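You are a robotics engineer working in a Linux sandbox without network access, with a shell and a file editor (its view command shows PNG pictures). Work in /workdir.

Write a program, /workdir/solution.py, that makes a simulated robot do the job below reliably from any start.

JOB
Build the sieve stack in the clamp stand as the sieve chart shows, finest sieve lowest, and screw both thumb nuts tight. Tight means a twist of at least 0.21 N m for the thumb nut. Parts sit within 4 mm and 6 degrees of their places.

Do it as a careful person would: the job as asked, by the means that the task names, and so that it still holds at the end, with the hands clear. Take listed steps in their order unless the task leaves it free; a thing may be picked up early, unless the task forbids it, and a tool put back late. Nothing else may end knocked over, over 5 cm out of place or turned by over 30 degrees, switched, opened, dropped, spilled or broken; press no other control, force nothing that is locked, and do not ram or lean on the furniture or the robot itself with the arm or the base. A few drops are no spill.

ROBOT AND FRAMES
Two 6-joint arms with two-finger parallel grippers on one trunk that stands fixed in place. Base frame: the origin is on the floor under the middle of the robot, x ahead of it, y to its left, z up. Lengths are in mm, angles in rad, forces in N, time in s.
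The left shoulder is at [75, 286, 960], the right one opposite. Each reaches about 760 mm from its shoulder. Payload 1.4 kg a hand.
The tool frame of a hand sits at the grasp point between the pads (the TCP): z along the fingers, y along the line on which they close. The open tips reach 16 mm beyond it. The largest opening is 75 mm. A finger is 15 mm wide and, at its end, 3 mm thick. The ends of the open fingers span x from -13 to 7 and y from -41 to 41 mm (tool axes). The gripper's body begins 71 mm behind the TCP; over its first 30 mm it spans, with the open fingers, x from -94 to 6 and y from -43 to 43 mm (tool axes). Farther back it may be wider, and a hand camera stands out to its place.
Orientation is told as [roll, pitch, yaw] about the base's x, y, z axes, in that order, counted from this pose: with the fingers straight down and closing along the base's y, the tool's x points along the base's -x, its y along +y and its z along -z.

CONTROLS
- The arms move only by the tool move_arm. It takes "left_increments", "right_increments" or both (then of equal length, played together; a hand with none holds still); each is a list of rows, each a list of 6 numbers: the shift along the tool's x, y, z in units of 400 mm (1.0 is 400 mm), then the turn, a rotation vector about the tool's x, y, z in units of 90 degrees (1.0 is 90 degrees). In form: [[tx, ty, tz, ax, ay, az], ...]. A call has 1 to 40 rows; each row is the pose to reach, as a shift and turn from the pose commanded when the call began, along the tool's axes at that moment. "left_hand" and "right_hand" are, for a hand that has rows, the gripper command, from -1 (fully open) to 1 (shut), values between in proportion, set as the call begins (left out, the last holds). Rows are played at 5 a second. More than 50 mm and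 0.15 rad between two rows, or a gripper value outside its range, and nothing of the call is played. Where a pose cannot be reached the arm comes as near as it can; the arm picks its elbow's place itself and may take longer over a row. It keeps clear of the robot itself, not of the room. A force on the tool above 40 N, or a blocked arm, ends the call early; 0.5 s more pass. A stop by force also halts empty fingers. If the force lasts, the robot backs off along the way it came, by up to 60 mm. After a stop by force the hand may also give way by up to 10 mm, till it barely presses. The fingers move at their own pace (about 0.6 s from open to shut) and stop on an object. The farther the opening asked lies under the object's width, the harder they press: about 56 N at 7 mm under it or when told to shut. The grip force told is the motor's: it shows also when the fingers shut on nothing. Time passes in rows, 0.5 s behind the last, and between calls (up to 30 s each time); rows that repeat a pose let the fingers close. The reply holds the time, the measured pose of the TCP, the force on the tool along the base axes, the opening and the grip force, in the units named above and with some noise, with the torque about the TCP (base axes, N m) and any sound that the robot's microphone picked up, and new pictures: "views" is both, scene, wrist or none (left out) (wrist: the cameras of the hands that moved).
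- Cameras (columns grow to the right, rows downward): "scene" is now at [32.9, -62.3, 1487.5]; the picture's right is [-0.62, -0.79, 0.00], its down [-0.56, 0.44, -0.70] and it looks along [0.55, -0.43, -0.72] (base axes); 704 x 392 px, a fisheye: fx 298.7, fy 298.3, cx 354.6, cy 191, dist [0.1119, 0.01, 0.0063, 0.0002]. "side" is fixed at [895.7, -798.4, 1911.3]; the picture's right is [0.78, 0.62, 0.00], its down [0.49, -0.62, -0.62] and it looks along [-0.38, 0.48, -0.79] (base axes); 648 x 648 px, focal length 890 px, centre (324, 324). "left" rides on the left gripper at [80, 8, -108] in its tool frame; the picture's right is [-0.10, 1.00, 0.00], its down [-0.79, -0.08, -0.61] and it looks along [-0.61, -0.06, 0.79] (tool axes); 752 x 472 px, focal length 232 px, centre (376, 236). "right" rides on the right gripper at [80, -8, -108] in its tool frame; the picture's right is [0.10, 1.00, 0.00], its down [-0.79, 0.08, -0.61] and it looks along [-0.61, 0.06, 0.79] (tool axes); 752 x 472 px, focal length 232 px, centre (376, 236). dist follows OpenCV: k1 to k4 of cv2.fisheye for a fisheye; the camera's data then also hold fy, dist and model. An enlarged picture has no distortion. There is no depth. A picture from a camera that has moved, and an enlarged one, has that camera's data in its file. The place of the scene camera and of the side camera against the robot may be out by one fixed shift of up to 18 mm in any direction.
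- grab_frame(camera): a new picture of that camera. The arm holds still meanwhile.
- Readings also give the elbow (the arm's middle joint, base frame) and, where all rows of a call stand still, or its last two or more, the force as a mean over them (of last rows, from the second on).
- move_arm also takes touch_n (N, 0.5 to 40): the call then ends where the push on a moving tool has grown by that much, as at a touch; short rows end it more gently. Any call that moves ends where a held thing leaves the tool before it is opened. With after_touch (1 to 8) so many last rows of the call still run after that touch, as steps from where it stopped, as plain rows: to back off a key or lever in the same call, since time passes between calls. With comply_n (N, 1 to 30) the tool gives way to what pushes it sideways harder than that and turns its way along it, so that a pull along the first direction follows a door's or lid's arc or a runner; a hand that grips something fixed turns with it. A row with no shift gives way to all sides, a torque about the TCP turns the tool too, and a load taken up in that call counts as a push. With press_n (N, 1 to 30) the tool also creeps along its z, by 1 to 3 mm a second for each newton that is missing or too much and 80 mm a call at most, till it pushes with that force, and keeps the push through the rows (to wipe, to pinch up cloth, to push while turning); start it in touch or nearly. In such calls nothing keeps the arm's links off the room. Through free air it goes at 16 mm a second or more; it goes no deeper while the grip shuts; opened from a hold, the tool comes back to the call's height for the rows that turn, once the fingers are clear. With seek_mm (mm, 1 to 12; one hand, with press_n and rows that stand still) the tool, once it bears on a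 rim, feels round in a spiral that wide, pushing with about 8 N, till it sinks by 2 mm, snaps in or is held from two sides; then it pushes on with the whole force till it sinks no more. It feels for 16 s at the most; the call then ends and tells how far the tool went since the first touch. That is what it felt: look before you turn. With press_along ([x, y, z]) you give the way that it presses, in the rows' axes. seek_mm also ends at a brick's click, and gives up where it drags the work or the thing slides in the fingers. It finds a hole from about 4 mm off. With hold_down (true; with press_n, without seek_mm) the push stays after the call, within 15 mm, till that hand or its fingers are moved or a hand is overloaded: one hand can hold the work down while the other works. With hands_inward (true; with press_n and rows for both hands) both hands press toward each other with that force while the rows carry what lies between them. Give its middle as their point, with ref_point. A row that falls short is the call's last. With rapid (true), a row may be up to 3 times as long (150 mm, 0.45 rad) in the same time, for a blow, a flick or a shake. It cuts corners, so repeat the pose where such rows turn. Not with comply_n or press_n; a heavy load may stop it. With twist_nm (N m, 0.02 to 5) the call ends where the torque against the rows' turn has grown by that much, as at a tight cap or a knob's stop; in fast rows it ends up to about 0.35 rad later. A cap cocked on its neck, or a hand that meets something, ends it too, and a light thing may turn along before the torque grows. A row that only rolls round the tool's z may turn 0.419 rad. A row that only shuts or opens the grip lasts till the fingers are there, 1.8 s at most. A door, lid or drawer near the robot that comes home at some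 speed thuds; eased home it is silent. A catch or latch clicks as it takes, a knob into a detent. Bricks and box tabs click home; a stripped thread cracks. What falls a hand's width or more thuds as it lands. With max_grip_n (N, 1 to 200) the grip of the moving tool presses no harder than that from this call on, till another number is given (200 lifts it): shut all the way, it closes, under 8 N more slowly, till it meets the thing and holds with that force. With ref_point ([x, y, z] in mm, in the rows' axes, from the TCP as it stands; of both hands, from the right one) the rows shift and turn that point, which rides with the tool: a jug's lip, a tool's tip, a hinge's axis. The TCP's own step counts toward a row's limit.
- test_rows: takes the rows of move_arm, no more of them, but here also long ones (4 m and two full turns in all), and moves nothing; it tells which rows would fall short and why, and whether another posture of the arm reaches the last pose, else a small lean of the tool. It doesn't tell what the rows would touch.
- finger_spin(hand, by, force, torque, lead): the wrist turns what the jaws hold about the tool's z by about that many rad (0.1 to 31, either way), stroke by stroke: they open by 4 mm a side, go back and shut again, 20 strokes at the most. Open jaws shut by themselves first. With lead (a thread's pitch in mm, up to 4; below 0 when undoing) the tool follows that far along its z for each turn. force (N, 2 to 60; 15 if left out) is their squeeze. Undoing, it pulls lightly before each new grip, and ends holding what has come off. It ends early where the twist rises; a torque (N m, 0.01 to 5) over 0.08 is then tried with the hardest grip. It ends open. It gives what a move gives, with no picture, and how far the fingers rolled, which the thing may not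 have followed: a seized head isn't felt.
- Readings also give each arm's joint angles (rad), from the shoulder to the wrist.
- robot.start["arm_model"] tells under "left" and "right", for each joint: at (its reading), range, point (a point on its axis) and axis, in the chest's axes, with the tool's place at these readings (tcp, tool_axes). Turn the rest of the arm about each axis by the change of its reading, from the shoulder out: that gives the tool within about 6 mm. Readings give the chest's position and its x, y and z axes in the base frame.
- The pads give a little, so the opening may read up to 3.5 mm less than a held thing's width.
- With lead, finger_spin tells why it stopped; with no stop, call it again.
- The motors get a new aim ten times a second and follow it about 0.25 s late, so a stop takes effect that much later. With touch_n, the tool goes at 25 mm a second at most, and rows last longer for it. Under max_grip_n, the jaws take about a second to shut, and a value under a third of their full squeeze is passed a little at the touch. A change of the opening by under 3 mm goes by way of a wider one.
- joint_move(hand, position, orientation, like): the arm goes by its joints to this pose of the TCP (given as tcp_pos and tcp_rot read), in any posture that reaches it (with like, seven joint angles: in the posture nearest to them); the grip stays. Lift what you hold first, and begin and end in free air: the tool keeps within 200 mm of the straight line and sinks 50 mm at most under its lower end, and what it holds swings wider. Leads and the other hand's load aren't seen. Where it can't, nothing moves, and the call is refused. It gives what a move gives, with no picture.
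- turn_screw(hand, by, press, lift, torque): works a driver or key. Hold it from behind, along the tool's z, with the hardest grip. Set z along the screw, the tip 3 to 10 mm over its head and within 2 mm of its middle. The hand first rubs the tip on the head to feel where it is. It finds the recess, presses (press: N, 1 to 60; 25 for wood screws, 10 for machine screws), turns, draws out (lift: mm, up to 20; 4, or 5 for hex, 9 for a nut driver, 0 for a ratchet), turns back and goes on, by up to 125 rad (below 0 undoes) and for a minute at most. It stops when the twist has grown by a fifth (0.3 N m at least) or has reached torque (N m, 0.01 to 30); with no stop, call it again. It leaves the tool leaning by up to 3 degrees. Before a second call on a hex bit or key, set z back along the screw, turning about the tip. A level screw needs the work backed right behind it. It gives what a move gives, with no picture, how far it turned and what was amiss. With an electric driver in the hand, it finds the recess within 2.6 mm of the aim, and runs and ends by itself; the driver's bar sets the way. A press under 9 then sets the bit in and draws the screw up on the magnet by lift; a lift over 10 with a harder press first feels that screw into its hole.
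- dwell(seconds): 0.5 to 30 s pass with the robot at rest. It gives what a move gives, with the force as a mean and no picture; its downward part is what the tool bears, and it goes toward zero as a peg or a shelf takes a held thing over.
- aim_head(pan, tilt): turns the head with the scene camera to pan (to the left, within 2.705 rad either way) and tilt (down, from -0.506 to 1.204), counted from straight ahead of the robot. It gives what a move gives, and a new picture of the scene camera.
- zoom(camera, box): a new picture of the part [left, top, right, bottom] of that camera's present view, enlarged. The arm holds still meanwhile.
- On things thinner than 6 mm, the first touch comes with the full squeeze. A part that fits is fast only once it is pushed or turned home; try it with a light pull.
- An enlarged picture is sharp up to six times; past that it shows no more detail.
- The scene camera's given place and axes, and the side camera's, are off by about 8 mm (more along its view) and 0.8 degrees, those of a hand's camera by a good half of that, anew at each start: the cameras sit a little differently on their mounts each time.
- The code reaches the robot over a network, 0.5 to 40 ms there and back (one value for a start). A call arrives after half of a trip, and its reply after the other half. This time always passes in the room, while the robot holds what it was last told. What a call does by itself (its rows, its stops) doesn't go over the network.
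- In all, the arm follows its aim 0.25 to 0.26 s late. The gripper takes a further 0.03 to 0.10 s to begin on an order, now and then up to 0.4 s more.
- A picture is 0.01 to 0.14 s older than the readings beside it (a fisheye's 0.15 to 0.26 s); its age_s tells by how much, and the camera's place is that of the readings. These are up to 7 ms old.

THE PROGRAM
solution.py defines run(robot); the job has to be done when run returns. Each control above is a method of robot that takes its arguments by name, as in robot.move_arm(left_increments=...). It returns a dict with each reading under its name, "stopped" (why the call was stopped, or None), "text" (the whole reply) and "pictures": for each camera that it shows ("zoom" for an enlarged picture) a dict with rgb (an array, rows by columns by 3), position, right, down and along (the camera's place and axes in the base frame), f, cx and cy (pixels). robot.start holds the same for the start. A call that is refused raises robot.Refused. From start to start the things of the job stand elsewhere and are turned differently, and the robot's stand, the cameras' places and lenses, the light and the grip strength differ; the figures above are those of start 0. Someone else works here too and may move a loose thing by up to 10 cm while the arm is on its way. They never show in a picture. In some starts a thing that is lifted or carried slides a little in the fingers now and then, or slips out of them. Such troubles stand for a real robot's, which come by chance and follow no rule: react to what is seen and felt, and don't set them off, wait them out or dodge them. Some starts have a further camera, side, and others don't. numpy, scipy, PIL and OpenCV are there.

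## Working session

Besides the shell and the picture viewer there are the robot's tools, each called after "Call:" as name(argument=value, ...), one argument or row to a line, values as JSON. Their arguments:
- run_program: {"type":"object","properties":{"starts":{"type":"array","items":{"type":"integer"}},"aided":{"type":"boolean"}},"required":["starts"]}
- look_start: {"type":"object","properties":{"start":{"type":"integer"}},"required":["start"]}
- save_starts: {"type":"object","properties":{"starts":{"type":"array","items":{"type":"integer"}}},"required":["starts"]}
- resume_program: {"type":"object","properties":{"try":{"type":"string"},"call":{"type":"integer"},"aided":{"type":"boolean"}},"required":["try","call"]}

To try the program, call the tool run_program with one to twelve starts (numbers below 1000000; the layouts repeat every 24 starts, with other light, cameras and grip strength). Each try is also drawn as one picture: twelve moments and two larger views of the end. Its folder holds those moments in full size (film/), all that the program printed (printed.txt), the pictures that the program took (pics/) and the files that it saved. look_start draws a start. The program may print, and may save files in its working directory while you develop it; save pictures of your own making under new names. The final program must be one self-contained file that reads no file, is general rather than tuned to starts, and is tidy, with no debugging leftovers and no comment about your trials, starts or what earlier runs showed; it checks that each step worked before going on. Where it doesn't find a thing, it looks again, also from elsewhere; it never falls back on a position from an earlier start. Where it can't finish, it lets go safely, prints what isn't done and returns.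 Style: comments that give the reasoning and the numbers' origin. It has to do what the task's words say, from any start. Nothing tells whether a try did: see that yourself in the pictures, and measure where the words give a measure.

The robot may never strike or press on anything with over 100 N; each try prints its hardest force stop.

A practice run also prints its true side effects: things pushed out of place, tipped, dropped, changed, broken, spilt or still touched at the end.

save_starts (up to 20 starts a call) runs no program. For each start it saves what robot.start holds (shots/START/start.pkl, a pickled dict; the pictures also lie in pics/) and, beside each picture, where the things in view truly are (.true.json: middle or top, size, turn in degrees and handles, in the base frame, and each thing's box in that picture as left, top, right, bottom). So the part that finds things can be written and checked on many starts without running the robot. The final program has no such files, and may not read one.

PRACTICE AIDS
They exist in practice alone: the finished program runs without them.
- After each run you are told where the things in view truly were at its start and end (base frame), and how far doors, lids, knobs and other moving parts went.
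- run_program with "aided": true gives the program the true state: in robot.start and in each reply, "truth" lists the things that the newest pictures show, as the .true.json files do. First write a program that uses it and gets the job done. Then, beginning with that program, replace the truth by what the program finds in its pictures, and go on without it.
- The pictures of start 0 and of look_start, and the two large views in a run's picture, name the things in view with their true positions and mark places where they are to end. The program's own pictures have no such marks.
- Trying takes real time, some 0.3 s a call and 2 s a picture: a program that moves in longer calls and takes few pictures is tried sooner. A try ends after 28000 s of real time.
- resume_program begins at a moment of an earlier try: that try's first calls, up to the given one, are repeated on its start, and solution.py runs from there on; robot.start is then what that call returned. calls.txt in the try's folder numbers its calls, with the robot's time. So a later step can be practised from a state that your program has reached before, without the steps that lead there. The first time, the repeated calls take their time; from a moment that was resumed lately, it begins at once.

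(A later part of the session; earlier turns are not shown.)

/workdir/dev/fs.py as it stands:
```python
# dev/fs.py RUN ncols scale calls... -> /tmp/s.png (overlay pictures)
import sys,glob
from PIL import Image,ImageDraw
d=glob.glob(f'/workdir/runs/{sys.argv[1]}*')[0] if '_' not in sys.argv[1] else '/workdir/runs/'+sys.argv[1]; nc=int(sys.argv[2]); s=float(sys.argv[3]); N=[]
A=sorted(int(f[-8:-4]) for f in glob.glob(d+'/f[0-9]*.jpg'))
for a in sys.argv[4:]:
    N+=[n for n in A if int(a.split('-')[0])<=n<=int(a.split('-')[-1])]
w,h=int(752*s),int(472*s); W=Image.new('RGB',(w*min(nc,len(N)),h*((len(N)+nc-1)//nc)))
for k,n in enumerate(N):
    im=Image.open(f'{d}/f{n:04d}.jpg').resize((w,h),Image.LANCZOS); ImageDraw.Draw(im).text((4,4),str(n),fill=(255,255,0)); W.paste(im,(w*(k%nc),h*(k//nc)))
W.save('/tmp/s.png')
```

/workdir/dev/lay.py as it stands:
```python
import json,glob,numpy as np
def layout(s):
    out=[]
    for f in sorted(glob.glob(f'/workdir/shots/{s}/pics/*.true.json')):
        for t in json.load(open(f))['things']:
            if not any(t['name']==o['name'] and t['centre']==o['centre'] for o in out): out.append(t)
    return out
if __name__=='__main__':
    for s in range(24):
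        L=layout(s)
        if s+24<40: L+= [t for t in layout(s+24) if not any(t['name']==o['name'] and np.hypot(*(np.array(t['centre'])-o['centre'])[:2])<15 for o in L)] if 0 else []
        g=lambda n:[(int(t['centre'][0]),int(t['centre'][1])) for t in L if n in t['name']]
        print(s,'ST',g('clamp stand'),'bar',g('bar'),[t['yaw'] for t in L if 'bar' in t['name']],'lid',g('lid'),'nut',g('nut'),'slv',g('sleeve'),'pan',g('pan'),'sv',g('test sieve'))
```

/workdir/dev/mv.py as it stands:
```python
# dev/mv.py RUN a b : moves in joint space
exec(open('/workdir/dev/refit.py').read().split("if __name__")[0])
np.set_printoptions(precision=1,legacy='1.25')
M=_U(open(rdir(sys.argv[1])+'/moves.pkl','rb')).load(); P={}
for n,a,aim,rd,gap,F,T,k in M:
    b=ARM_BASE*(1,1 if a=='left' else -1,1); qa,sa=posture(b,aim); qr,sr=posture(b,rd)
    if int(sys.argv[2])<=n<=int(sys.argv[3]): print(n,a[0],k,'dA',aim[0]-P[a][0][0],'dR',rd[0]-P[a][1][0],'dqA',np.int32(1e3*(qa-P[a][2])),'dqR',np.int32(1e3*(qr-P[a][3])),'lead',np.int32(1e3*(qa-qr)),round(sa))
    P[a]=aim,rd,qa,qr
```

```bash
cd /workdir; cat src/c_vision.py; cat src/d_survey.py
```

```text
# ---------------------------------------------------------------------------
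# Seeing: lay a shape's edges onto the edges in a picture.
# ---------------------------------------------------------------------------

DIRECTIONS = 12  # edge directions that the coarse search tells apart
SURE = 0.55  # a true outline finds edges along half to three quarters of its length
FAINT = 0.06  # an edge counts by half where the brightness changes by this share a pixel
PLAIN = (BAR, SLEEVE, NUT)  # small or straight outlines are the most easily mistaken


def shrunk(picture, scale):
    return cv2.resize(picture, None, fx=scale, fy=scale, interpolation=cv2.INTER_AREA)


class View:
    """A picture and its pinhole camera; axes holds right, down and along as columns."""

    def __init__(self, rgb, eye, axes, f, centre):
        self.rgb, self.eye, self.axes, self.f, self.centre = rgb, eye, axes, f, np.array(centre, float)
        self.smooth = cv2.GaussianBlur(rgb.astype(np.float32), (0, 0), 0.8)
        self.maps = {}

    @classmethod
    def of(cls, picture, change=(np.zeros(3), LEVEL)):
        axes = turn(turn_vector(np.c_[picture["right"], picture["down"], picture["along"]].astype(float)))
        eye, axes = compose(change, (np.array(picture["position"], float), axes))
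        return cls(np.asarray(picture["rgb"]), eye, axes, picture["f"], (picture["cx"], picture["cy"]))

    def pixels(self, points):
        local = (points - self.eye) @ self.axes
        return self.centre - 0.5 + self.f * local[..., :2] / np.maximum(local[..., 2:], 1.0)

    def shows(self, pixels, border=0):
        return ((pixels >= border) & (pixels <= np.array(self.rgb.shape[1::-1]) - 1 - border)).all(-1)

    def colours(self, pixels):
        grid = pixels.reshape(len(pixels), -1, 2).astype(np.float32)
        found = cv2.remap(self.smooth, grid, None, cv2.INTER_LINEAR, borderMode=cv2.BORDER_REPLICATE)
        return found.reshape(*pixels.shape[:-1], 3)

    def outline(self, pose, points, tangents):
        """Where edge points appear, and the edges' normals there."""
        world = pose[0] + points @ pose[1].T
        pixels = self.pixels(world)
        along = unit(self.pixels(world + 0.1 * tangents @ pose[1].T) - pixels)
        return pixels, along[:, ::-1] * (1, -1)

    def edge_maps(self, scale):
        """For each direction, a shrunken map of how clearly an edge runs that way. Edges are found at a finer
        scale and thinned to their crests, so that close ones stay apart and soft shadows count for little."""
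        finer = min(1.0, 2.5 * scale)
        small = np.log(shrunk(self.smooth, finer) + 20)  # so that edges in the shade count too
        gx, gy = (cv2.Sobel(small, cv2.CV_32F, i, 1 - i, scale=1 / 8) for i in (1, 0))
        xx, xy, yy = (np.einsum("ijk,ijk->ij", a, b) for a, b in ((gx, gx), (gx, gy), (gy, gy)))
        ways = np.float32([ahead(k * np.pi / DIRECTIONS)[:2] for k in range(DIRECTIONS)])
        slopes = [np.sqrt(np.abs(c * c * xx + 2 * c * s * xy + s * s * yy)) for c, s in ways]
        maps = []
        for k, (across, step) in enumerate(zip(slopes, ways.round().astype(int))):
            crest = across >= np.maximum(np.roll(across, step, (1, 0)), np.roll(across, -step, (1, 0)))
            clear = crest * np.maximum(across - 1.5 * slopes[k - DIRECTIONS // 2], 0) / (across + FAINT)
            spread = cv2.GaussianBlur(shrunk(cv2.dilate(clear, np.ones((3, 3))), scale / finer), (0, 0), 0.6)
            maps.append(np.pad(spread[1:-1, 1:-1], 1))
        return np.array(maps)

    def edge_peaks(self, pixels, normals, span):
        """Offsets and clearness (0 to 1) of all edges within span pixels along each normal."""
        offsets = np.arange(-span - 2, span + 3)
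        line = pixels[:, None] + offsets[:, None] * normals[:, None]
        sideways = (normals[:, ::-1] * (1, -1))[:, None]
        profile = sum(self.colours(line + k * sideways) for k in (-1.5, 0, 1.5)) / 3
        slope = norm(profile[:, 2:] - profile[:, :-2]) / 2
        before, here, after = slope[:, :-2], slope[:, 1:-1], slope[:, 2:]
        peak = (here >= before) & (here > after)
        exact = offsets[2:-2] + peak * (after - before) / np.maximum(4 * here - 2 * before - 2 * after, 1e-6)
        contrast = (here / (profile[:, 2:-2].mean(-1) + 25)) ** 2
        return exact, peak * contrast / (contrast + FAINT ** 2)


def direction_bins(normals):
    return np.round(bearing(normals.T) * DIRECTIONS / np.pi).astype(int) % DIRECTIONS


class Fit:
    """A pose found in a picture. support is the share of the outline that
    lies on edges, and slides tells how far each body lies from its place."""

    def __init__(self, pose, support, slides=None):
        self.pose, self.support, self.slides = pose, support, slides


def chance_support(shape):
    """The support that an outline can find on mere clutter."""
    return 0.44 if shape in PLAIN else 0.34


def refine(view, shape, pose, guess, spread, others=(), start=1.2):
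    """Pull the outline onto the edges near it, from start mm away down to a pixel.
    spread (along and about its own x, y and z) is how far the truth may lie from guess."""
    slides = np.zeros_like(shape.places)
    prior = 1 / np.square(np.r_[spread, np.repeat(shape.plays, 2)] + 1e-4)
    for stage, width in enumerate(start * np.array([1, 1, 0.7, 0.5, 0.35, 0.25, 0.15, 0.1])):
        if stage in (0, 3):
            edges = shape.edges(pose, view.eye, others)
            shown = view.shows(view.pixels(pose[0] + edges[0] @ pose[1].T), 4)
            if shown.sum() < 15:
                return Fit(pose, 0.0)
            points, tangents, owners = (column[shown] for column in edges)
            pivot = points.mean(0)
        middle, world = pose[0] + pose[1] @ pivot, pose[0] + (points + slides[owners]) @ pose[1].T
        pixels, normals = view.outline(pose, points + slides[owners], tangents)
        sigma = max(width * view.f / norm(middle - view.eye), 0.9)
        offsets, clearness = view.edge_peaks(pixels, normals, int(2.5 * sigma) + 1)
        share = clearness * np.exp(-0.5 * (offsets / sigma) ** 2)
        miss = (share * offsets).sum(1) / (share.sum(1) + 1e-9)
        # Neighbouring samples err together, so each counts as good to 2 px only.
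        weight = share.max(1) / max(2.0, sigma) ** 2
        moves = [*pose[1].T, *(np.cross(axis, world - middle) for axis in pose[1].T)]
        rates = np.stack([((view.pixels(world + 1e-3 * m) - pixels) * normals).sum(1) / 1e-3 for m in moves], 1)
        sliding = np.eye(len(slides))[owners, :, None] * rates[:, None, :2]
        rates = np.c_[rates, sliding.reshape(len(rates), -1)]
        lack = np.r_[(guess[0] + guess[1] @ pivot - middle) @ pose[1], turn_vector(pose[1].T @ guess[1]),
                     -slides[:, :2].ravel()]
        step = np.linalg.solve(np.diag(prior) + rates.T @ (rates * weight[:, None]),
                               prior * lack + rates.T @ (miss * weight))
        axes = pose[1] @ turn(step[3:6])
        pose = middle + pose[1] @ step[:3] - axes @ pivot, axes
        slides[:, :2] += step[6:].reshape(-1, 2)
    return Fit(pose, share.max(1).mean(), slides)


def search(view, edges, guess, reach, angles, grain, count):
    """Try all poses within reach mm and these angles of guess, in steps of grain mm.
    Returns the best ones whose outlines differ in the picture."""
    points, tangents = edges
    pivot = points.mean(0)
    size = np.percentile(norm(points - pivot), 90)
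    middle = guess[0] + guess[1] @ pivot
    scale = min(1.0, round((middle - view.eye) @ view.axes[:, 2] / view.f / grain, 2))
    if scale not in view.maps:
        view.maps[scale] = view.edge_maps(scale)
    maps = view.maps[scale]

    def steps(limit, step):
        n = int(limit / step + 0.5)
        return np.arange(-n, n + 1) * step

    # The steps in depth and angle shift the outline's far points by 1.2 and 2 grains.
    deep = 1.2 * grain * norm(middle - view.eye) / size
    shifts = np.array(list(itertools.product(*[steps(reach, grain)] * 2, steps(reach, deep))))
    shifts = shifts[norm(shifts) < reach + deep / 2] @ turn_onto(Z, unit(middle - view.eye)).T
    found = []
    for vector in itertools.product(*(steps(angle, 2 * grain / size) for angle in angles)):
        axes = turn(vector) @ guess[1]
        _, normals = view.outline((middle, axes), points - pivot, tangents)
        x, y, z = (np.float32((middle - view.eye + (points - pivot) @ axes.T) @ view.axes).T[:, :, None]
                   + np.float32(shifts @ view.axes).T[:, None])
        u, v = (np.clip(np.int32(w / z * np.float32(view.f * scale) + np.float32(centre * scale)), 0, n - 1)
                for w, centre, n in zip((x, y), view.centre, maps.shape[:0:-1]))
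        scores = maps[direction_bins(normals)[:, None], v, u].mean(0)
        top = np.argsort(-scores)[:12]
        found += zip(scores[top], zip(middle + shifts[top] - axes @ pivot, itertools.repeat(axes)))
    found.sort(key=lambda f: -f[0])
    best, outlines = [], []
    for score, pose in found:
        if len(best) == count or score < 0.75 * found[0][0]:
            break
        outline = view.pixels(pose[0] + points @ pose[1].T)
        if all(norm(outline - other).mean() > 1.5 / scale for other in outlines):
            best.append(pose)
            outlines.append(outline)
    return best


def locate(view, shape, guess, reach, tilt, yaw=0.0, others=()):
    """Find a shape that lies within reach mm, tilt and yaw of guess. A wide search goes in coarse steps;
    as rims show several edges within 2 mm, each of its finds is then followed up in fine ones."""
    points, tangents, _ = shape.edges(guess, view.eye, others)
    shown = np.flatnonzero(view.shows(view.pixels(guess[0] + points @ guess[1].T)))
    if len(shown) < 15:
        return Fit(guess, 0.0)
    some = shown[np.linspace(0, len(shown) - 1, 110).astype(int)]
    edges, angles = (points[some], tangents[some]), np.array([tilt, tilt, yaw])
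    fine = min(0.45 * shape.step, 0.8)
    grain = max(fine, reach / 15)
    poses = search(view, edges, guess, reach, angles, grain, 5)
    if grain > 1.3 * fine:
        poses = [near for pose in poses
                 for near in search(view, edges, pose, 2.5 * grain, np.minimum(angles, 1.2 * DEG), fine, 1)]
    spread = np.r_[[reach] * 3, angles] / 2
    return max((refine(view, shape, pose, guess, spread, others, fine) for pose in poses),
               key=lambda fit: fit.support)


def locate_widening(view, shape, guess, reach, tilt, yaw, others):
    """Like locate, but where the find is not sure, a search twice as wide gets its chance too."""
    fit = locate(view, shape, guess, reach, tilt, yaw, others)
    if fit.support > SURE:
        return fit
    wider = locate(view, shape, guess, min(2 * reach + 6, 55), min(2.5 * tilt, 12 * DEG), min(2.5 * yaw, 12 * DEG),
                   others)
    return wider if wider.support > fit.support + (0.1 if shape in PLAIN else 0.03) else fit


# ---------------------------------------------------------------------------
# Finding the parts with the head camera.
# ---------------------------------------------------------------------------

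BENCH_AREA = (240, 720, -620, 420)  # x and y limits: what the arms can reach of a bench ahead
BENCH_HEIGHTS = np.arange(690, 871, 15)  # 15 changes a rim's size in the picture by 2 %

# The chart's order from the bottom up, and the colour of each label band in the shade.
BANDS = {"pan": (10, 8, 6), "0.125 mm sieve": (74, 63, 48), "0.25 mm sieve": (37, 18, 54),
         "0.5 mm sieve": (12, 16, 27), "1 mm sieve": (18, 27, 11), "2 mm sieve": (110, 84, 10),
         "4 mm sieve": (50, 10, 6)}

SHAPES = dict.fromkeys(BANDS, SIEVE) | {"stand": STAND, "lid": LID, "bar": BAR, "sleeve": SLEEVE, "nut": NUT}

# For each shape: the height of the face by which it is spotted from above, and
# the turn after which it looks the same again.
FACES = {SIEVE: (29, 0), STAND: (16, np.pi), BAR: (12, np.pi), LID: (8, 0), NUT: (15, 0), SLEEVE: (16, 0)}
PLAN_SCALE = 0.55  # the search runs at about 1 px a mm, the head camera's sharpness
SPOTTED = 0.44  # the support that chance can give somewhere on a whole bench


class Part:
    def __init__(self, name, shape, pose, support=0.0):
        self.name, self.shape, self.pose, self.support = name, shape, pose, support


def fisheye_pixel(picture, point):
    x, y, z = ((point - picture["position"]) @ picture[k] for k in ("right", "down", "along"))
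    angle = np.arctan2(np.hypot(x, y), z)
    angle *= 1 + sum(k * angle ** (2 * i + 2) for i, k in enumerate(picture["dist"]))
    return np.array([picture["cx"], picture["cy"]]) + picture["f"] * angle * unit(np.array([x, y]))


def plan_view(tiles, height):
    """Join pictures from one eye into one that looks straight down, at 1.6 px a mm
    on the given level. In it every level circle is a true circle."""
    k, eye, (x0, x1, y0, y1) = 1.6, tiles[0].eye, BENCH_AREA
    size = int(k * (y1 - y0)), int(k * (x1 - x0))
    u, v = np.meshgrid(np.linspace(0, size[0], 3), np.linspace(0, size[1], 3))
    marks = np.stack([x1 - (v + 0.5) / k, y1 - (u + 0.5) / k, 0 * u + height], -1).reshape(-1, 3)
    total = 0
    for tile in tiles:
        rows, columns = (np.minimum(np.arange(n), np.arange(n)[::-1]) for n in tile.rgb.shape[:2])
        fade = np.minimum(np.minimum.outer(rows, columns), 60).astype(np.float32)[..., None]
        warp = cv2.findHomography(tile.pixels(marks), np.c_[u.ravel(), v.ravel()])[0]
        total = total + cv2.warpPerspective(np.dstack([tile.rgb * fade, fade]), warp, size)
    return View(total[..., :3] / (total[..., 3:] + 1e-6), eye, np.c_[-Y, -X, -Z],
                k * (eye[2] - height), (k * (y1 - eye[1]), k * (x1 - eye[0])))


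def slide_scores(maps, pixels, normals, span):
    """The mean edge clearness under an outline, for every shift of it up to span (x, y)."""
    height, width = maps[0].shape
    total = np.zeros((2 * span[1] + 1, 2 * span[0] + 1), np.float32)
    for (u, v), k in zip((np.round(pixels).astype(int) - span).tolist(), direction_bins(normals)):
        u0, v0, u1, v1 = max(u, 0), max(v, 0), min(u + total.shape[1], width), min(v + total.shape[0], height)
        if u0 < u1 and v0 < v1:
            total[v0 - v:v1 - v, u0 - u:u1 - u] += maps[k][v0:v1, u0:u1]
    return total / max(len(pixels), 1)


def peaks(scores, count, apart):
    """The best local maxima of a map, as (score, (x, y))."""
    v, u = np.nonzero(scores >= np.maximum(cv2.dilate(scores, np.ones((2 * apart + 1,) * 2)), 1e-3))
    return [(scores[v[i], u[i]], np.array([u[i], v[i]])) for i in np.argsort(-scores[v, u])[:count]]


def spot(view, maps, shape, bench, count):
    """Likely poses of a shape on the bench, best first, by its face seen from above."""
    (face, period), scale = FACES[shape], PLAN_SCALE
    points, tangents, _ = shape.edges((np.zeros(3), LEVEL), 1e4 * Z)
    on_face = np.abs(points[:, 2] - face) < 2.1
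    middle = np.array([np.mean(BENCH_AREA[:2]), np.mean(BENCH_AREA[2:]), bench])
    span = np.array(maps[0].shape[::-1]) // 2
    mm = (view.eye[2] - bench - face) / view.f / scale
    found = []
    for yaw in np.arange(0, period + 1e-6, 2 * DEG):
        pixels, normals = view.outline((middle, turn(Z * yaw)), points[on_face][::2], tangents[on_face][::2])
        for score, at in peaks(slide_scores(maps, (pixels + 0.5) * scale - 0.5, normals, span), count, 5):
            found.append((score, (middle + view.axes[:, :2] @ (at - span) * mm, turn(Z * yaw))))
    return sorted(found, key=lambda f: -f[0])[:count]


def wall_colours(view, shape, pose, radius, heights):
    """Colours of a round part's near wall at this radius and these heights."""
    facing = bearing((view.eye - pose[0]) @ pose[1])
    points = pose[0] + np.array([radius * ahead(facing + a) + z * Z
                                 for a in np.linspace(-1, 1, 31) for z in heights]) @ pose[1].T
    pixels = view.pixels(points)
    pixels = pixels[~shape.hides(pose, points, view.eye) & view.shows(pixels)]
    return view.colours(pixels) if len(pixels) else np.full((1, 3), 128.0)


def band_mismatch(view, pose, names):
    """How unlike the named sieves' colours a band is. Hue counts more than
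    brightness, and only the best quarter counts, as lettering covers much of it."""
    band = wall_colours(view, SIEVE, pose, 27.5, (13.5, 15, 17, 19, 21, 22.5))
    apart = np.log(band + 12)[:, None] - np.log(np.array([BANDS[name] for name in names]) + 12)
    brighter = apart.mean(-1)
    return np.percentile(np.hypot(norm(apart - brighter[..., None]), 0.45 * brighter), 25, axis=0)


def colour_suits(view, shape, pose):
    """Lid and nuts are brass, with far less blue than the bench; sleeves are black."""
    if shape is SLEEVE:
        return np.median(wall_colours(view, shape, pose, 10, (5, 8, 11))) < 70
    if shape in (LID, NUT):
        wall = (12, (12, 15, 18)) if shape is LID else (14, (8, 10, 12))
        red, _, blue = np.median(wall_colours(view, shape, pose, *wall), 0)
        return blue < 0.42 * red
    return True


def bench_height(tiles):
    """The rims' known size tells how far away the bench is."""
    view = plan_view(tiles, BENCH_HEIGHTS.mean())
    maps = view.edge_maps(PLAN_SCALE)
    rims = max((spot(view, maps, SIEVE, height, 5) for height in BENCH_HEIGHTS),
               key=lambda rims: sum(score for score, _ in rims))
    return np.median([refine(view, SIEVE, pose, pose, (20, 20, 20, 0, 0, 0)).pose[0][2]
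                      for _, pose in rims])


def find_parts(tiles, bench, names, known):
    """Those of the named parts that stand upright on the bench, apart from the known ones."""
    view = plan_view(tiles, bench)
    maps = view.edge_maps(PLAN_SCALE)
    parts = []
    for shape, (_, period) in FACES.items():
        wanted = [name for name in names if SHAPES[name] is shape]
        spread = (3, 3, 0.1, 0, 0, 0.01 * period)
        likely = spot(view, maps, shape, bench, 5 if period else len(wanted) + 16) if wanted else []
        found = []
        for fit in sorted((refine(view, shape, pose, pose, spread) for _, pose in likely), key=lambda f: -f.support):
            middle = fit.pose[0][None] + 8 * Z
            taken = any(norm(fit.pose[0] - p.pose[0]) < 18 or p.shape.hides(p.pose, middle, view.eye)[0]
                        for p in known + parts + found)
            if (len(found) < len(wanted) and not taken and fit.support > SPOTTED
                    and colour_suits(view, shape, fit.pose)):
                found.append(Part(wanted[0], shape, fit.pose, fit.support))
        if shape is SIEVE and found:
            for i, j in zip(*linear_sum_assignment([band_mismatch(view, p.pose, wanted) for p in found])):
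                found[i].name = wanted[j]
        parts += found
    return parts
```

```bash
cd /workdir; cat dev/lg.sh; dev/lg.sh 037_start84 525 556; python3 dev/mv.py 037_start84 540 552; python3 dev/lay.py | head -30
```

```text
#!/bin/bash
# dev/lg.sh RUN a b [grep]: log lines of calls a..b
awk -v a=$2 -v b=$3 '{n=($1=="!!")?$2:$1; if (n+0>0) c=n+0; if (c>=a && c<=b) print}' /workdir/runs/$1/log.txt | grep -E "${4:-.}" | sed -E 's/ +/ /g; s/ [0-9.]+s$//; s/\[ /[/g' | cut -c1-130
 526 ASM r12 s0.72 d [-2. 3.1 -1.4] a [-0.1 0.1 0.1] top [0.5 -0.4]
 526 LID r6 s0.78 d [0.3 -0.3 0.3] a [0.1 0.1 0. ]
== checkpoint 526 t 736 wall 1217
526 t=736 PICK bar [505.7 -60.8 784.6] left tilt 52 yaw 302/-0 ease 6
 530 BAR r25 s0.69 d [-4.8 0.1 24.9] a [1.4 1.9 0. ]
 534 BAR r7 s0.72 d [-0.2 0.9 0.4] a [-0.5 1. 0.2]
 536 BAR r5 s0.67 d [1.2 2.1 -0.8] a [0.7 -0.9 0.3]
 540 BAR r5 s0.59 d [0.6 -2.1 1.3] a [-0.4 0.3 -0. ]
 545 BAR r6 s0.67 d [0.2 0.8 -1.1] a [0.4 -0.1 -0.1]
 held gap 23.2 hold [9.6 -0.1 17.3] offset [-7.5 -10.4 -3.7] skew [5.1 -3.7 -0.7]
 547 ASM r20 s0.65 d [4. 3.2 -0.3] a [-0.4 0.2 0.1] top [0.6 -1. ]
 547 BAR r5 s0.69 d [-0.1 0. 0.1] a [0.4 -0. -0. ]
 !! 549 None [('heard', 'thud')]
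 550 ASM r7 s0.42 d [-0.3 0.5 7.4] a [-0. -1.2 0.4] top [0.8 -1.1]
 550 ASM r20 s0.42 d [-0.7 -0.1 2.9] a [-0.1 -1.4 2. ] top [-0.2 -1.4]
 550 BAR r3 s0.71 d [0.2 0. -0. ] a [0. -0.1 0.1]
 550 miss [1. -0.6 2.1] lean 1.6 gap 23.2 
 !! 551 None [('heard', 'thud, thud')]
 555 ASM r7 s0.39 d [-0.5 -1.4 -0.8] a [-0. -0.1 -0.1] top [0.8 -0.9]
 555 ASM r20 s0.39 d [-0.5 -1.4 2.4] a [-0. -0.1 -0.2] top [0.5 -0.9]
 555 BAR r3 s0.70 d [0. -0.1 -0. ] a [0.5 -0. -0. ]
 555 miss [1.9 1.7 5.3] lean 0.5 gap 23.2 
541 l (1, 8.5) dA [0. 0. 0.] dR [ 1.6 -0.3  1.2] dqA [0 0 0 0 0 0] dqR [ 0  0  0 -6  4  0] lead [-1 -1  3 -5  6  5] 128
542 l (1, 54.1) dA [0. 0. 0.] dR [-0.3 -0.1 -0.2] dqA [0 0 0 0 0 0] dqR [ 0  0  1 -1  0  0] lead [ 0 -1  1 -4  6  5] 128
543 l (6, 55.1) dA [-2.7  0.6 54. ] dR [-2.8  2.1 49. ] dqA [   0 -123  -37  173   -4   -5] dqR [   0 -115  -36  173    0    0] lead [ 0 -9  0 -3  0  0] 121
544 l (2, 54.4) dA [ 3.5 -3.5  5.7] dR [ 1.3 -0.9  2.7] dqA [  0  -2   0 -28  -5  -1] dqR [ 0 -2 -1 -3  0 -1] lead [  0  -9   2 -28  -3   0] 121
546 l (16, 54.6) dA [ 39.9  74.7 136. ] dR [ 43.8  71.1 143.9] dqA [ -31 -128 -425  683  786 -666] dqR [ -31 -135 -424  656  785 -672] lead [ 0 -2  1  0 -2  5] 60
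548 l (2, 53.9) dA [13.1  0.5 -4.9] dR [10.6  3.2 -5.9] dqA [ 21  16   9 -61 -21  -7] dqR [ 20  19  -1 -32 -17   0] lead [  0  -4  12 -29  -6  -1] 61
549 l (7, 54.1) dA [61.5  2.5 -2.9] dR [64.5 -0.5  0.2] dqA [  70  302 -514  213  -52   61] dqR [  69  309 -528  199  -50   51] lead [  1 -11  27 -16  -7   8] 14
551 l (2, 54.6) dA [ 2.7 -0.5 10.1] dR [-2.2  0.2  0.5] dqA [ -6 -49  85 -88  33 -18] dqR [ -3 -45  92 -64   9  -3] lead [ -1 -16  20 -39  16  -5] 20
552 l (2, 54.3) dA [ 0.6  1.8 -0.5] dR [ 0.3  1.2 -0.1] dqA [ 1  0  2 -2  1 16] dqR [  0  -7  16 -13   4   1] lead [  0  -8   6 -29  14   9] 20
0 ST [(565, -140)] bar [(396, -223)] [-85.0] lid [(449, -494)] nut [(491, -290), (598, -370)] slv [(403, -387), (494, -4)] pan [(571, 13)] sv [(424, 1), (468, -374), (527, 103), (457, -93), (560, -290), (417, 94)]
1 ST [(515, -90)] bar [(362, -163)] [-90.0] lid [(384, -302)] nut [(362, -393), (412, -173)] slv [(448, -73), (430, -121)] pan [(481, 47)] sv [(371, 44), (491, -449), (473, 148), (372, -36), (503, -340), (367, 131)]
2 ST [(565, -90)] bar [(418, -194)] [-97.0] lid [(410, -324)] nut [(483, -271), (403, -397)] slv [(423, 53), (470, -168)] pan [(608, 46)] sv [(516, 44), (594, -392), (577, 159), (470, -69), (564, -280), (475, 131)]
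3 ST [(465, 60)] bar [(310, -65)] [93.0] lid [(362, -254)] nut [(487, -274), (357, -178)] slv [(378, -3), (376, 44)] pan [(489, 188)] sv [(383, 203), (487, -175), (473, 277), (335, 112), (467, -78), (378, 295)]
4 ST [(515, 10)] bar [(372, -83)] [-92.0] lid [(371, -310)] nut [(438, -98), (532, -351)] slv [(448, -177), (367, -216)] pan [(509, 138)] sv [(406, 145), (546, -213), (543, 232), (396, 55), (516, -115), (447, 239)]
5 ST [(465, 10)] bar [(315, -78)] [-90.0] lid [(321, -207)] nut [(369, -112), (393, -187)] slv [(481, 254), (326, -282)] pan [(473, 147)] sv [(323, 139), (420, -257), (408, 237), (348, 46), (470, -136), (310, 231)]
6 ST [(565, -90)] bar [(411, -184)] [-81.0] lid [(478, -453)] nut [(577, -313), (474, -163)] slv [(480, -114), (473, -352)] pan [(587, 48)] sv [(459, 46), (585, -386), (563, 140), (453, -53), (563, -218), (467, 129)]
7 ST [] bar [(417, -40)] [-86.0] lid [(423, -158)] nut [(487, 128), (493, -128)] slv [(489, 46), (498, -231)] pan [(563, 193)] sv [(411, 193), (591, -224), (575, 289), (565, -125), (428, -287), (434, 280)]
8 ST [(515, -90)] bar [(342, -223)] [-87.0] lid [(417, -264)] nut [(531, -328), (490, -428)] slv [(429, -140), (459, 42)] pan [(560, 35)] sv [(388, 47), (398, -360), (523, 121), (410, -36), (508, -215), (380, 138)]
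9 ST [(565, -90)] bar [(426, -193)] [-103.0] lid [(408, -416)] nut [(448, -331), (515, -319)] slv [(491, -245), (577, -310)] pan [(573, 31)] sv [(436, 77), (572, -412), (576, 150), (430, -18), (573, -215), (397, 157)]
10 ST [(565, 10)] bar [(415, -82)] [-93.0] lid [(457, -224)] nut [(421, -310), (468, -116)] slv [(407, 105), (593, -200)] pan [(606, 137)] sv [(441, 163), (564, -275), (580, 219), (447, 38), (565, -131), (460, 250)]
11 ST [] bar [(361, -144)] [-90.0] lid [(385, -268)] nut [(424, -205), (450, -266)] slv [(317, 133), (409, -342)] pan [(470, 90)] sv [(385, 97), (521, -321), (541, 180), (421, -18), (520, -177), (459, 196)]
12 ST [(615, 10)] bar [(501, -71)] [-58.0] lid [(489, -216)] nut [(557, -237), (542, -318)] slv [(416, -137), (540, 133)] pan [(612, 142)] sv [(434, 155), (620, -215), (613, 230), (482, 56), (612, -139), (523, 216)]
13 ST [(465, -90)] bar [(311, -196)] [-94.0] lid [(409, -451)] nut [(340, -332), (317, -386)] slv [(370, -115), (406, -358)] pan [(493, 47)] sv [(405, 48), (476, -316), (475, 136), (328, -40), (446, -221), (347, 140)]
14 ST [(515, -140)] bar [(359, -236)] [-92.0] lid [(417, -402)] nut [(350, 1), (414, -320)] slv [(344, -358), (420, -204)] pan [(532, -2)] sv [(415, 4), (518, -492), (542, 82), (399, -82), (514, -274), (456, 92)]
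15 ST [(565, 10)] bar [(441, -111)] [-95.0] lid [(466, -335)] nut [(461, -238), (541, -351)] slv [(514, -99), (385, -242)] pan [(540, 145)] sv [(426, 145), (560, -215), (568, 228), (419, 63), (572, -120), (443, 224)]
16 ST [] bar [(363, -168)] [-84.0] lid [(375, -412)] nut [(516, -242), (336, -308)] slv [(331, 59), (476, -334)] pan [(513, 50)] sv [(406, 45), (538, -348), (525, 143), (403, -35), (445, -230), (418, 145)]
17 ST [(565, 10)] bar [(506, -154)] [-93.0] lid [(438, -217)] nut [(537, -315), (477, -313)] slv [(513, 162), (527, -263)] pan [(576, 152)] sv [(445, 141), (574, -192), (556, 240), (415, 19), (433, -94), (461, 238)]
18 ST [(565, -90)] bar [(440, -226)] [176.0] lid [(451, -424)] nut [(403, -344), (497, 37)] slv [(502, -350), (502, -113)] pan [(562, 47)] sv [(435, 47), (575, -328), (569, 129), (431, -70), (566, -240), (415, 127)]
19 ST [(515, -140)] bar [(350, -213)] [-94.0] lid [(372, -394)] nut [(443, 69), (500, -453)] slv [(436, -197), (547, -472)] pan [(558, 4)] sv [(442, -5), (477, -354), (519, 96), (381, -93), (481, -270), (361, 82)]
20 ST [(515, -40)] bar [(360, -136)] [-89.0] lid [(405, -353)] nut [(410, -191), (551, -362)] slv [(367, 97), (407, -83)] pan [(558, 101)] sv [(456, 116), (448, -260), (559, 205), (391, 19), (506, -173), (364, 168)]
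21 ST [(515, -90)] bar [(346, -230)] [-93.0] lid [(416, -265)] nut [(493, -264), (484, -209)] slv [(479, 43), (383, -124)] pan [(554, 51)] sv [(396, 41), (540, -405), (479, 145), (395, -64), (428, -403), (384, 157)]
22 ST [(565, -140)] bar [(401, -211)] [-83.0] lid [(487, -369)] nut [(589, -435), (391, -381)] slv [(562, -364), (482, -207)] pan [(502, -4)] sv [(407, -47), (455, -476), (545, 96), (471, -142), (575, -290), (456, 94)]
23 ST [(515, 10)] bar [(371, -72)] [-96.0] lid [(338, -239)] nut [(419, -223), (473, -230)] slv [(459, 230), (436, -47)] pan [(524, 150)] sv [(393, 152), (459, -322), (565, 253), (396, 68), (514, -122), (386, 238)]
```

```bash
cd /workdir; cat dev/mock.py; cat dev/mk.sh; cat dev/mv.py; cat dev/dr.py; ls runs | tail -30
```

```text
# dry run of the whole program on the 24 layouts: joint model + perfect vision. usage: mock.py seed layouts...
exec(open('/workdir/dev/v.py').read())
sys.path.insert(0,'/workdir/dev'); from lay import layout
import traceback
D=np.array([1,5.5,1.5,13,9,9])*1e-3
class Robot:
    class Refused(Exception): pass
    def __init__(s,n,rng):
        s.start=pickle.load(open(f'/workdir/shots/{n}/start.pkl','rb')); s.rng=rng; s.n=0; s.t=0; s.worst={}
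        s.aim={h:reading(s.start,h) for h in('left','right')}; s.pose=dict(s.aim); s.gap=dict(left=75,right=75)
        s.base=dict(left=ARM_BASE,right=ARM_BASE*(1,-1,1)); s.q={h:posture(s.base[h],s.aim[h])[0] for h in s.aim}
        s.shift=rng.normal(0,9,3)
        s.err={h:(rng.normal(0,4,3)-s.shift,turn(rng.normal(0,1,3)*(3,1.5,3.5)*DEG)) for h in s.aim}
    def true(s,h,p=None): p=p or s.pose[h]; return p[0]-s.err[h][0],s.err[h][1]@p[1]
    def move_arm(s,**k):
        h='left' if 'left_increments' in k else 'right'; a0=s.aim[h]; s.n+=1; arm=JOB.arms[h=='right']; out={}
        for r in k[h+'_increments']:
            a=compose(a0,(np.array(r[:3])*400,turn(np.array(r[3:])*90*DEG)))
            assert norm(a[0]-s.aim[h][0])<50 and norm(turn_vector(a[1]@s.aim[h][1].T))<.15
            s.aim[h]=a; s.t+=.2
            c=posture(s.base[h],(a[0]+s.rng.normal(0,.55,3),a[1]))[0]; s.q[h]=np.clip(s.q[h],c-D,c+D); s.pose[h]=links(s.base[h],s.q[h])[1]
            if JOB.stand and STEP[0][:3] not in('run','scr'):
                P=JOB.posts(); t=s.true(h)
                P=P[norm(P[:,:3]-t[0])>42] if STEP[0][-3:]!='bar' else posts_of([Part('',STAND,JOB.stand.pose)])
                c=arm.clearances([t],s.gap[h],P,JOB.bench)[0]
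                if c<s.worst.get(STEP[0],(0,))[0]: s.worst[STEP[0]]=(round(c),(t[0]-JOB.stand.pose[0]).round(),(arm.offset-s.err[h][0]).round(),[f.name for f in traceback.extract_stack()[-7:-3] if f.name not in('settle','g','fit_next')][-2:])
        s.t+=.5
        if h+'_hand' in k:
            o=(1-k[h+'_hand'])/2*75; nm=STEP[0].split()[-1]
            s.gap[h]=35 if abs(o-42)<.1 else o if o>1 else dict(lid=23,bar=23,sleeve=19).get(nm,27)
        e=Rotation.from_matrix(s.pose[h][1]@FINGERS_DOWN).as_euler('xyz')
        return {h+'_tcp_pos':s.pose[h][0].round(1),h+'_tcp_rot':e.round(3),h+'_finger_gap':s.gap[h],h+'_wrist_torque':[0,0,.5*(s.gap[h]==27)],'stopped':None}
STEP=['']; CUR=[None]
class V: pass
def _view(arm,points,margin):
    CUR[0]=arm; R.n+=1; R.t+=.8
    c=compose(arm.mount,inverse(arm.pose)); p=c[0]+points@c[1].T
    if arm.camera.shows(arm.camera.pixels(p)).sum()<min(15,len(p)): raise Trouble('looks past')
    v=V(); v.eye=arm.camera_pose()[0]; return v
Arm.view=_view
def locate(view,shape,guess,reach,tilt=0,yaw=0,others=()):
    a=CUR[0]
    if shape is FINGERTIPS or a.held and shape is a.held.shape: return Fit(guess,1)
    if shape is NUT and reach==2.5: return Fit(moved(guess,-min(1,guess[0][2]-JOB.stand.pose[0][2]-NUT_SEAT)*Z),1)
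    p=compose(compose(a.pose,inverse(R.true(a.name))),guess); return Fit((p[0],turn(turn_vector(p[1]))),1,0*shape.places)
Job.head_tiles=lambda j,pan:None
def bench_height(t): return 775+R.shift[2]
def find_parts(tiles,bench,names,known):
    if names==['stand']: return [Part('stand',STAND,standing(S+R.shift,np.pi/2))]
    return [p for p in PARTS if p.name in names and (p in JOB.loose or not JOB.at_stand)]
_pick=Job.pick
def g(j,c,p): OUT.append(f"{p.name[:3].strip()}:{c.arm.name[0]}{c.tilt/DEG:.0f}/{c.pick_yaw/DEG:.0f}/{c.place_yaw/DEG:.0f}:{c.ease:.0f}" if c.ease<8 or VERB else f"{c.arm.name[0]}{c.tilt/DEG:.0f}"); _pick(j,c,p)
Job.pick=g
_reh=Swing.rehearse
def reh(s): OUT.append(f'{s.arm.name[0]}~{np.ptp(s.yaws)/DEG:.0f}'); _reh(s)
Swing.rehearse=reh
_print=print
TRIES=int(os.environ.get('T',1))
def print(t): t.startswith('A nut') or OUT.append('\n   '+t[10:]+str([(f.name,f.lineno) for f in traceback.extract_tb(sys.exc_info()[2]) if 'g_job' in f.filename or 'h_nuts' in f.filename][-2:]))
VERB=os.environ.get('V')
names=list(BANDS)+['lid','bar','sleeve','sleeve','nut','nut']
for n in list(map(int,sys.argv[2:])) or range(24):
    R=Robot(n,np.random.default_rng(n+100*int(sys.argv[1]))); L=layout(n); st=[t for t in L if t['name']=='clamp stand']
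    S=np.array([*st[0]['centre'][:2],775.]) if st else np.array({7:(565,60,775.),11:(515,-40,775.),16:(515,-90,775.)}[n])
    T=[t for k in('pan','test sieve','sieve lid','clamp bar','sleeve','nut') for t in L if k in t['name']]
    PARTS=[Part(k,SHAPES[k],moved(tpose(t),R.shift)) for k,t in zip(names,T)]; OUT=[]; JOB=Job(R); t0=time.time()
    for what,step in steps_of(JOB):
        STEP[0]=what
        if not attempt(JOB,what,step): break
    _print(n,S[:2],' '.join(OUT),f'| {R.n} calls {time.time()-t0:.0f}s',{k[8:]:v for k,v in R.worst.items()},flush=True)
#!/bin/bash
cd /workdir; python3 dev/mock.py $1 $(seq 0 11) > /tmp/a.txt 2>&1 & python3 dev/mock.py $1 $(seq 12 23) > /tmp/b.txt 2>&1; wait; cat /tmp/a.txt /tmp/b.txt | cut -c1-300
# dev/mv.py RUN a b : moves in joint space
exec(open('/workdir/dev/refit.py').read().split("if __name__")[0])
np.set_printoptions(precision=1,legacy='1.25')
M=_U(open(rdir(sys.argv[1])+'/moves.pkl','rb')).load(); P={}
for n,a,aim,rd,gap,F,T,k in M:
    b=ARM_BASE*(1,1 if a=='left' else -1,1); qa,sa=posture(b,aim); qr,sr=posture(b,rd)
    if int(sys.argv[2])<=n<=int(sys.argv[3]): print(n,a[0],k,'dA',aim[0]-P[a][0][0],'dR',rd[0]-P[a][1][0],'dqA',np.int32(1e3*(qa-P[a][2])),'dqR',np.int32(1e3*(qr-P[a][3])),'lead',np.int32(1e3*(qa-qr)),round(sa))
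    P[a]=aim,rd,qa,qr
# dev/dr.py RUN a b : arm error (offset, turn) at each look at the stand
exec(open('/workdir/dev/ds.py').read())
np.set_printoptions(precision=1,suppress=True,linewidth=200)
for d in D(sys.argv[1]):
    if kind(d) in('ASM','STAND') and int(sys.argv[2])<=d['n']<=int(sys.argv[3]) and d['file']:
        o,a=err(d,d['pose']); print(d['n'],f"y{bearing(d['cam'][1][:,2])/DEG:.0f} s{d['support']:.2f}",o,a)
014_start7
014_start9
015_start0
016_start0
017_start0
018_start0
019_start0
020_start0
021_start4
022_start0
023_start0
024_start0
025_start0
026_start0
027_start0
028_start0
029_start0
030_start51
030_start60
031_start51
031_start54
032_start0
033_start0
034_start50
034_start53
035_start53
036_start52
036_start55
037_start61
037_start84
```

```bash
cd /workdir; export OMP_NUM_THREADS=1 OPENBLAS_NUM_THREADS=1; python3 dev/fs.py 037_start84 2 1.0 526 545 547 550; python3 dev/dr.py 037_start84 500 556; ls runs/037_start84; ls runs/037_start84/film
```

```text
513 y28 s0.71 [-18.2  -7.6  -4.7] [-4.9 -0.7  1.7]
516 y27 s0.68 [-17.1  -9.7  -4.4] [-5.  -0.3  2.2]
520 y27 s0.71 [-17.1  -9.9  -2.5] [-5.1 -0.1  2.4]
523 y27 s0.71 [-16.9  -9.6  -2.8] [-5.1 -0.1  2.4]
526 y28 s0.72 [-18.7  -6.6  -4.3] [-5.  -0.2  2.2]
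547 y-4 s0.65 [  0.8 -12.8 -32.9] [ 6.9 -1.8 -0.8]
550 y-3 s0.42 [ -0.4 -12.4 -25.7] [ 6.9 -0.6 -1.3]
550 y-3 s0.42 [ -1.1 -13.3 -30.2] [ 7.  -0.5 -2.9]
555 y-3 s0.39 [ -0.8 -13.7 -26.4] [ 7.  -0.5 -1.2]
555 y-3 s0.39 [ -0.8 -13.7 -23.2] [ 7.  -0.5 -1.2]
calls.txt
f0013.jpg
f0015.jpg
f0016.jpg
f0018.jpg
f0020.jpg
f0023.jpg
f0024.jpg
f0028.jpg
f0031.jpg
f0033.jpg
f0034.jpg
f0038.jpg
f0040.jpg
f0043.jpg
f0048.jpg
f0051.jpg
f0054.jpg
f0058.jpg
f0061.jpg
f0063.jpg
f0065.jpg
f0066.jpg
f0070.jpg
f0072.jpg
f0075.jpg
f0078.jpg
f0081.jpg
f0083.jpg
f0088.jpg
f0091.jpg
f0096.jpg
f0099.jpg
f0101.jpg
f0104.jpg
f0107.jpg
f0111.jpg
f0115.jpg
f0129.jpg
f0130.jpg
f0133.jpg
f0134.jpg
f0137.jpg
f0139.jpg
f0141.jpg
f0143.jpg
f0147.jpg
f0149.jpg
f0152.jpg
f0154.jpg
f0157.jpg
f0159.jpg
f0164.jpg
f0167.jpg
f0169.jpg
f0174.jpg
f0179.jpg
f0181.jpg
f0184.jpg
f0188.jpg
f0192.jpg
f0194.jpg
f0196.jpg
f0197.jpg
f0201.jpg
f0203.jpg
f0206.jpg
f0211.jpg
f0214.jpg
f0217.jpg
f0221.jpg
f0224.jpg
f0227.jpg
f0229.jpg
f0234.jpg
f0238.jpg
f0240.jpg
f0243.jpg
f0248.jpg
f0251.jpg
f0255.jpg
f0259.jpg
f0262.jpg
f0264.jpg
f0266.jpg
f0270.jpg
f0272.jpg
f0275.jpg
f0280.jpg
f0285.jpg
f0290.jpg
f0295.jpg
f0300.jpg
f0305.jpg
f0310.jpg
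f0315.jpg
f0344.jpg
f0345.jpg
f0348.jpg
f0349.jpg
f0352.jpg
f0355.jpg
f0357.jpg
f0361.jpg
f0365.jpg
f0367.jpg
f0370.jpg
f0375.jpg
f0380.jpg
f0412.jpg
f0413.jpg
f0416.jpg
f0417.jpg
f0420.jpg
f0423.jpg
f0425.jpg
f0426.jpg
f0430.jpg
f0432.jpg
f0435.jpg
f0439.jpg
f0443.jpg
f0447.jpg
f0451.jpg
f0455.jpg
f0457.jpg
f0459.jpg
f0462.jpg
f0466.jpg
f0468.jpg
f0471.jpg
f0476.jpg
f0481.jpg
f0486.jpg
f0491.jpg
f0493.jpg
f0497.jpg
f0501.jpg
f0504.jpg
f0506.jpg
f0507.jpg
f0511.jpg
f0513.jpg
f0516.jpg
f0520.jpg
f0523.jpg
f0526.jpg
f0530.jpg
f0534.jpg
f0536.jpg
f0540.jpg
f0545.jpg
f0547.jpg
f0550.jpg
f0555.jpg
f0558.jpg
f0560.jpg
f0564.jpg
f0566.jpg
f0572.jpg
f0587.jpg
f0600.jpg
f0613.jpg
f0626.jpg
f0639.jpg
f0652.jpg
f0665.jpg
film
film.png
fits.pkl
log.txt
moves.pkl
pics
printed.txt
solution.py
state0024.pkl
state0058.pkl
state0111.pkl
state0188.pkl
state0221.pkl
state0255.pkl
state0451.pkl
state0497.pkl
state0526.pkl
00_0s.png
01_37s.png
02_94s.png
03_132s.png
04_211s.png
05_293s.png
06_453s.png
07_597s.png
08_744s.png
09_828s.png
10_926s.png
11_996s.png
```

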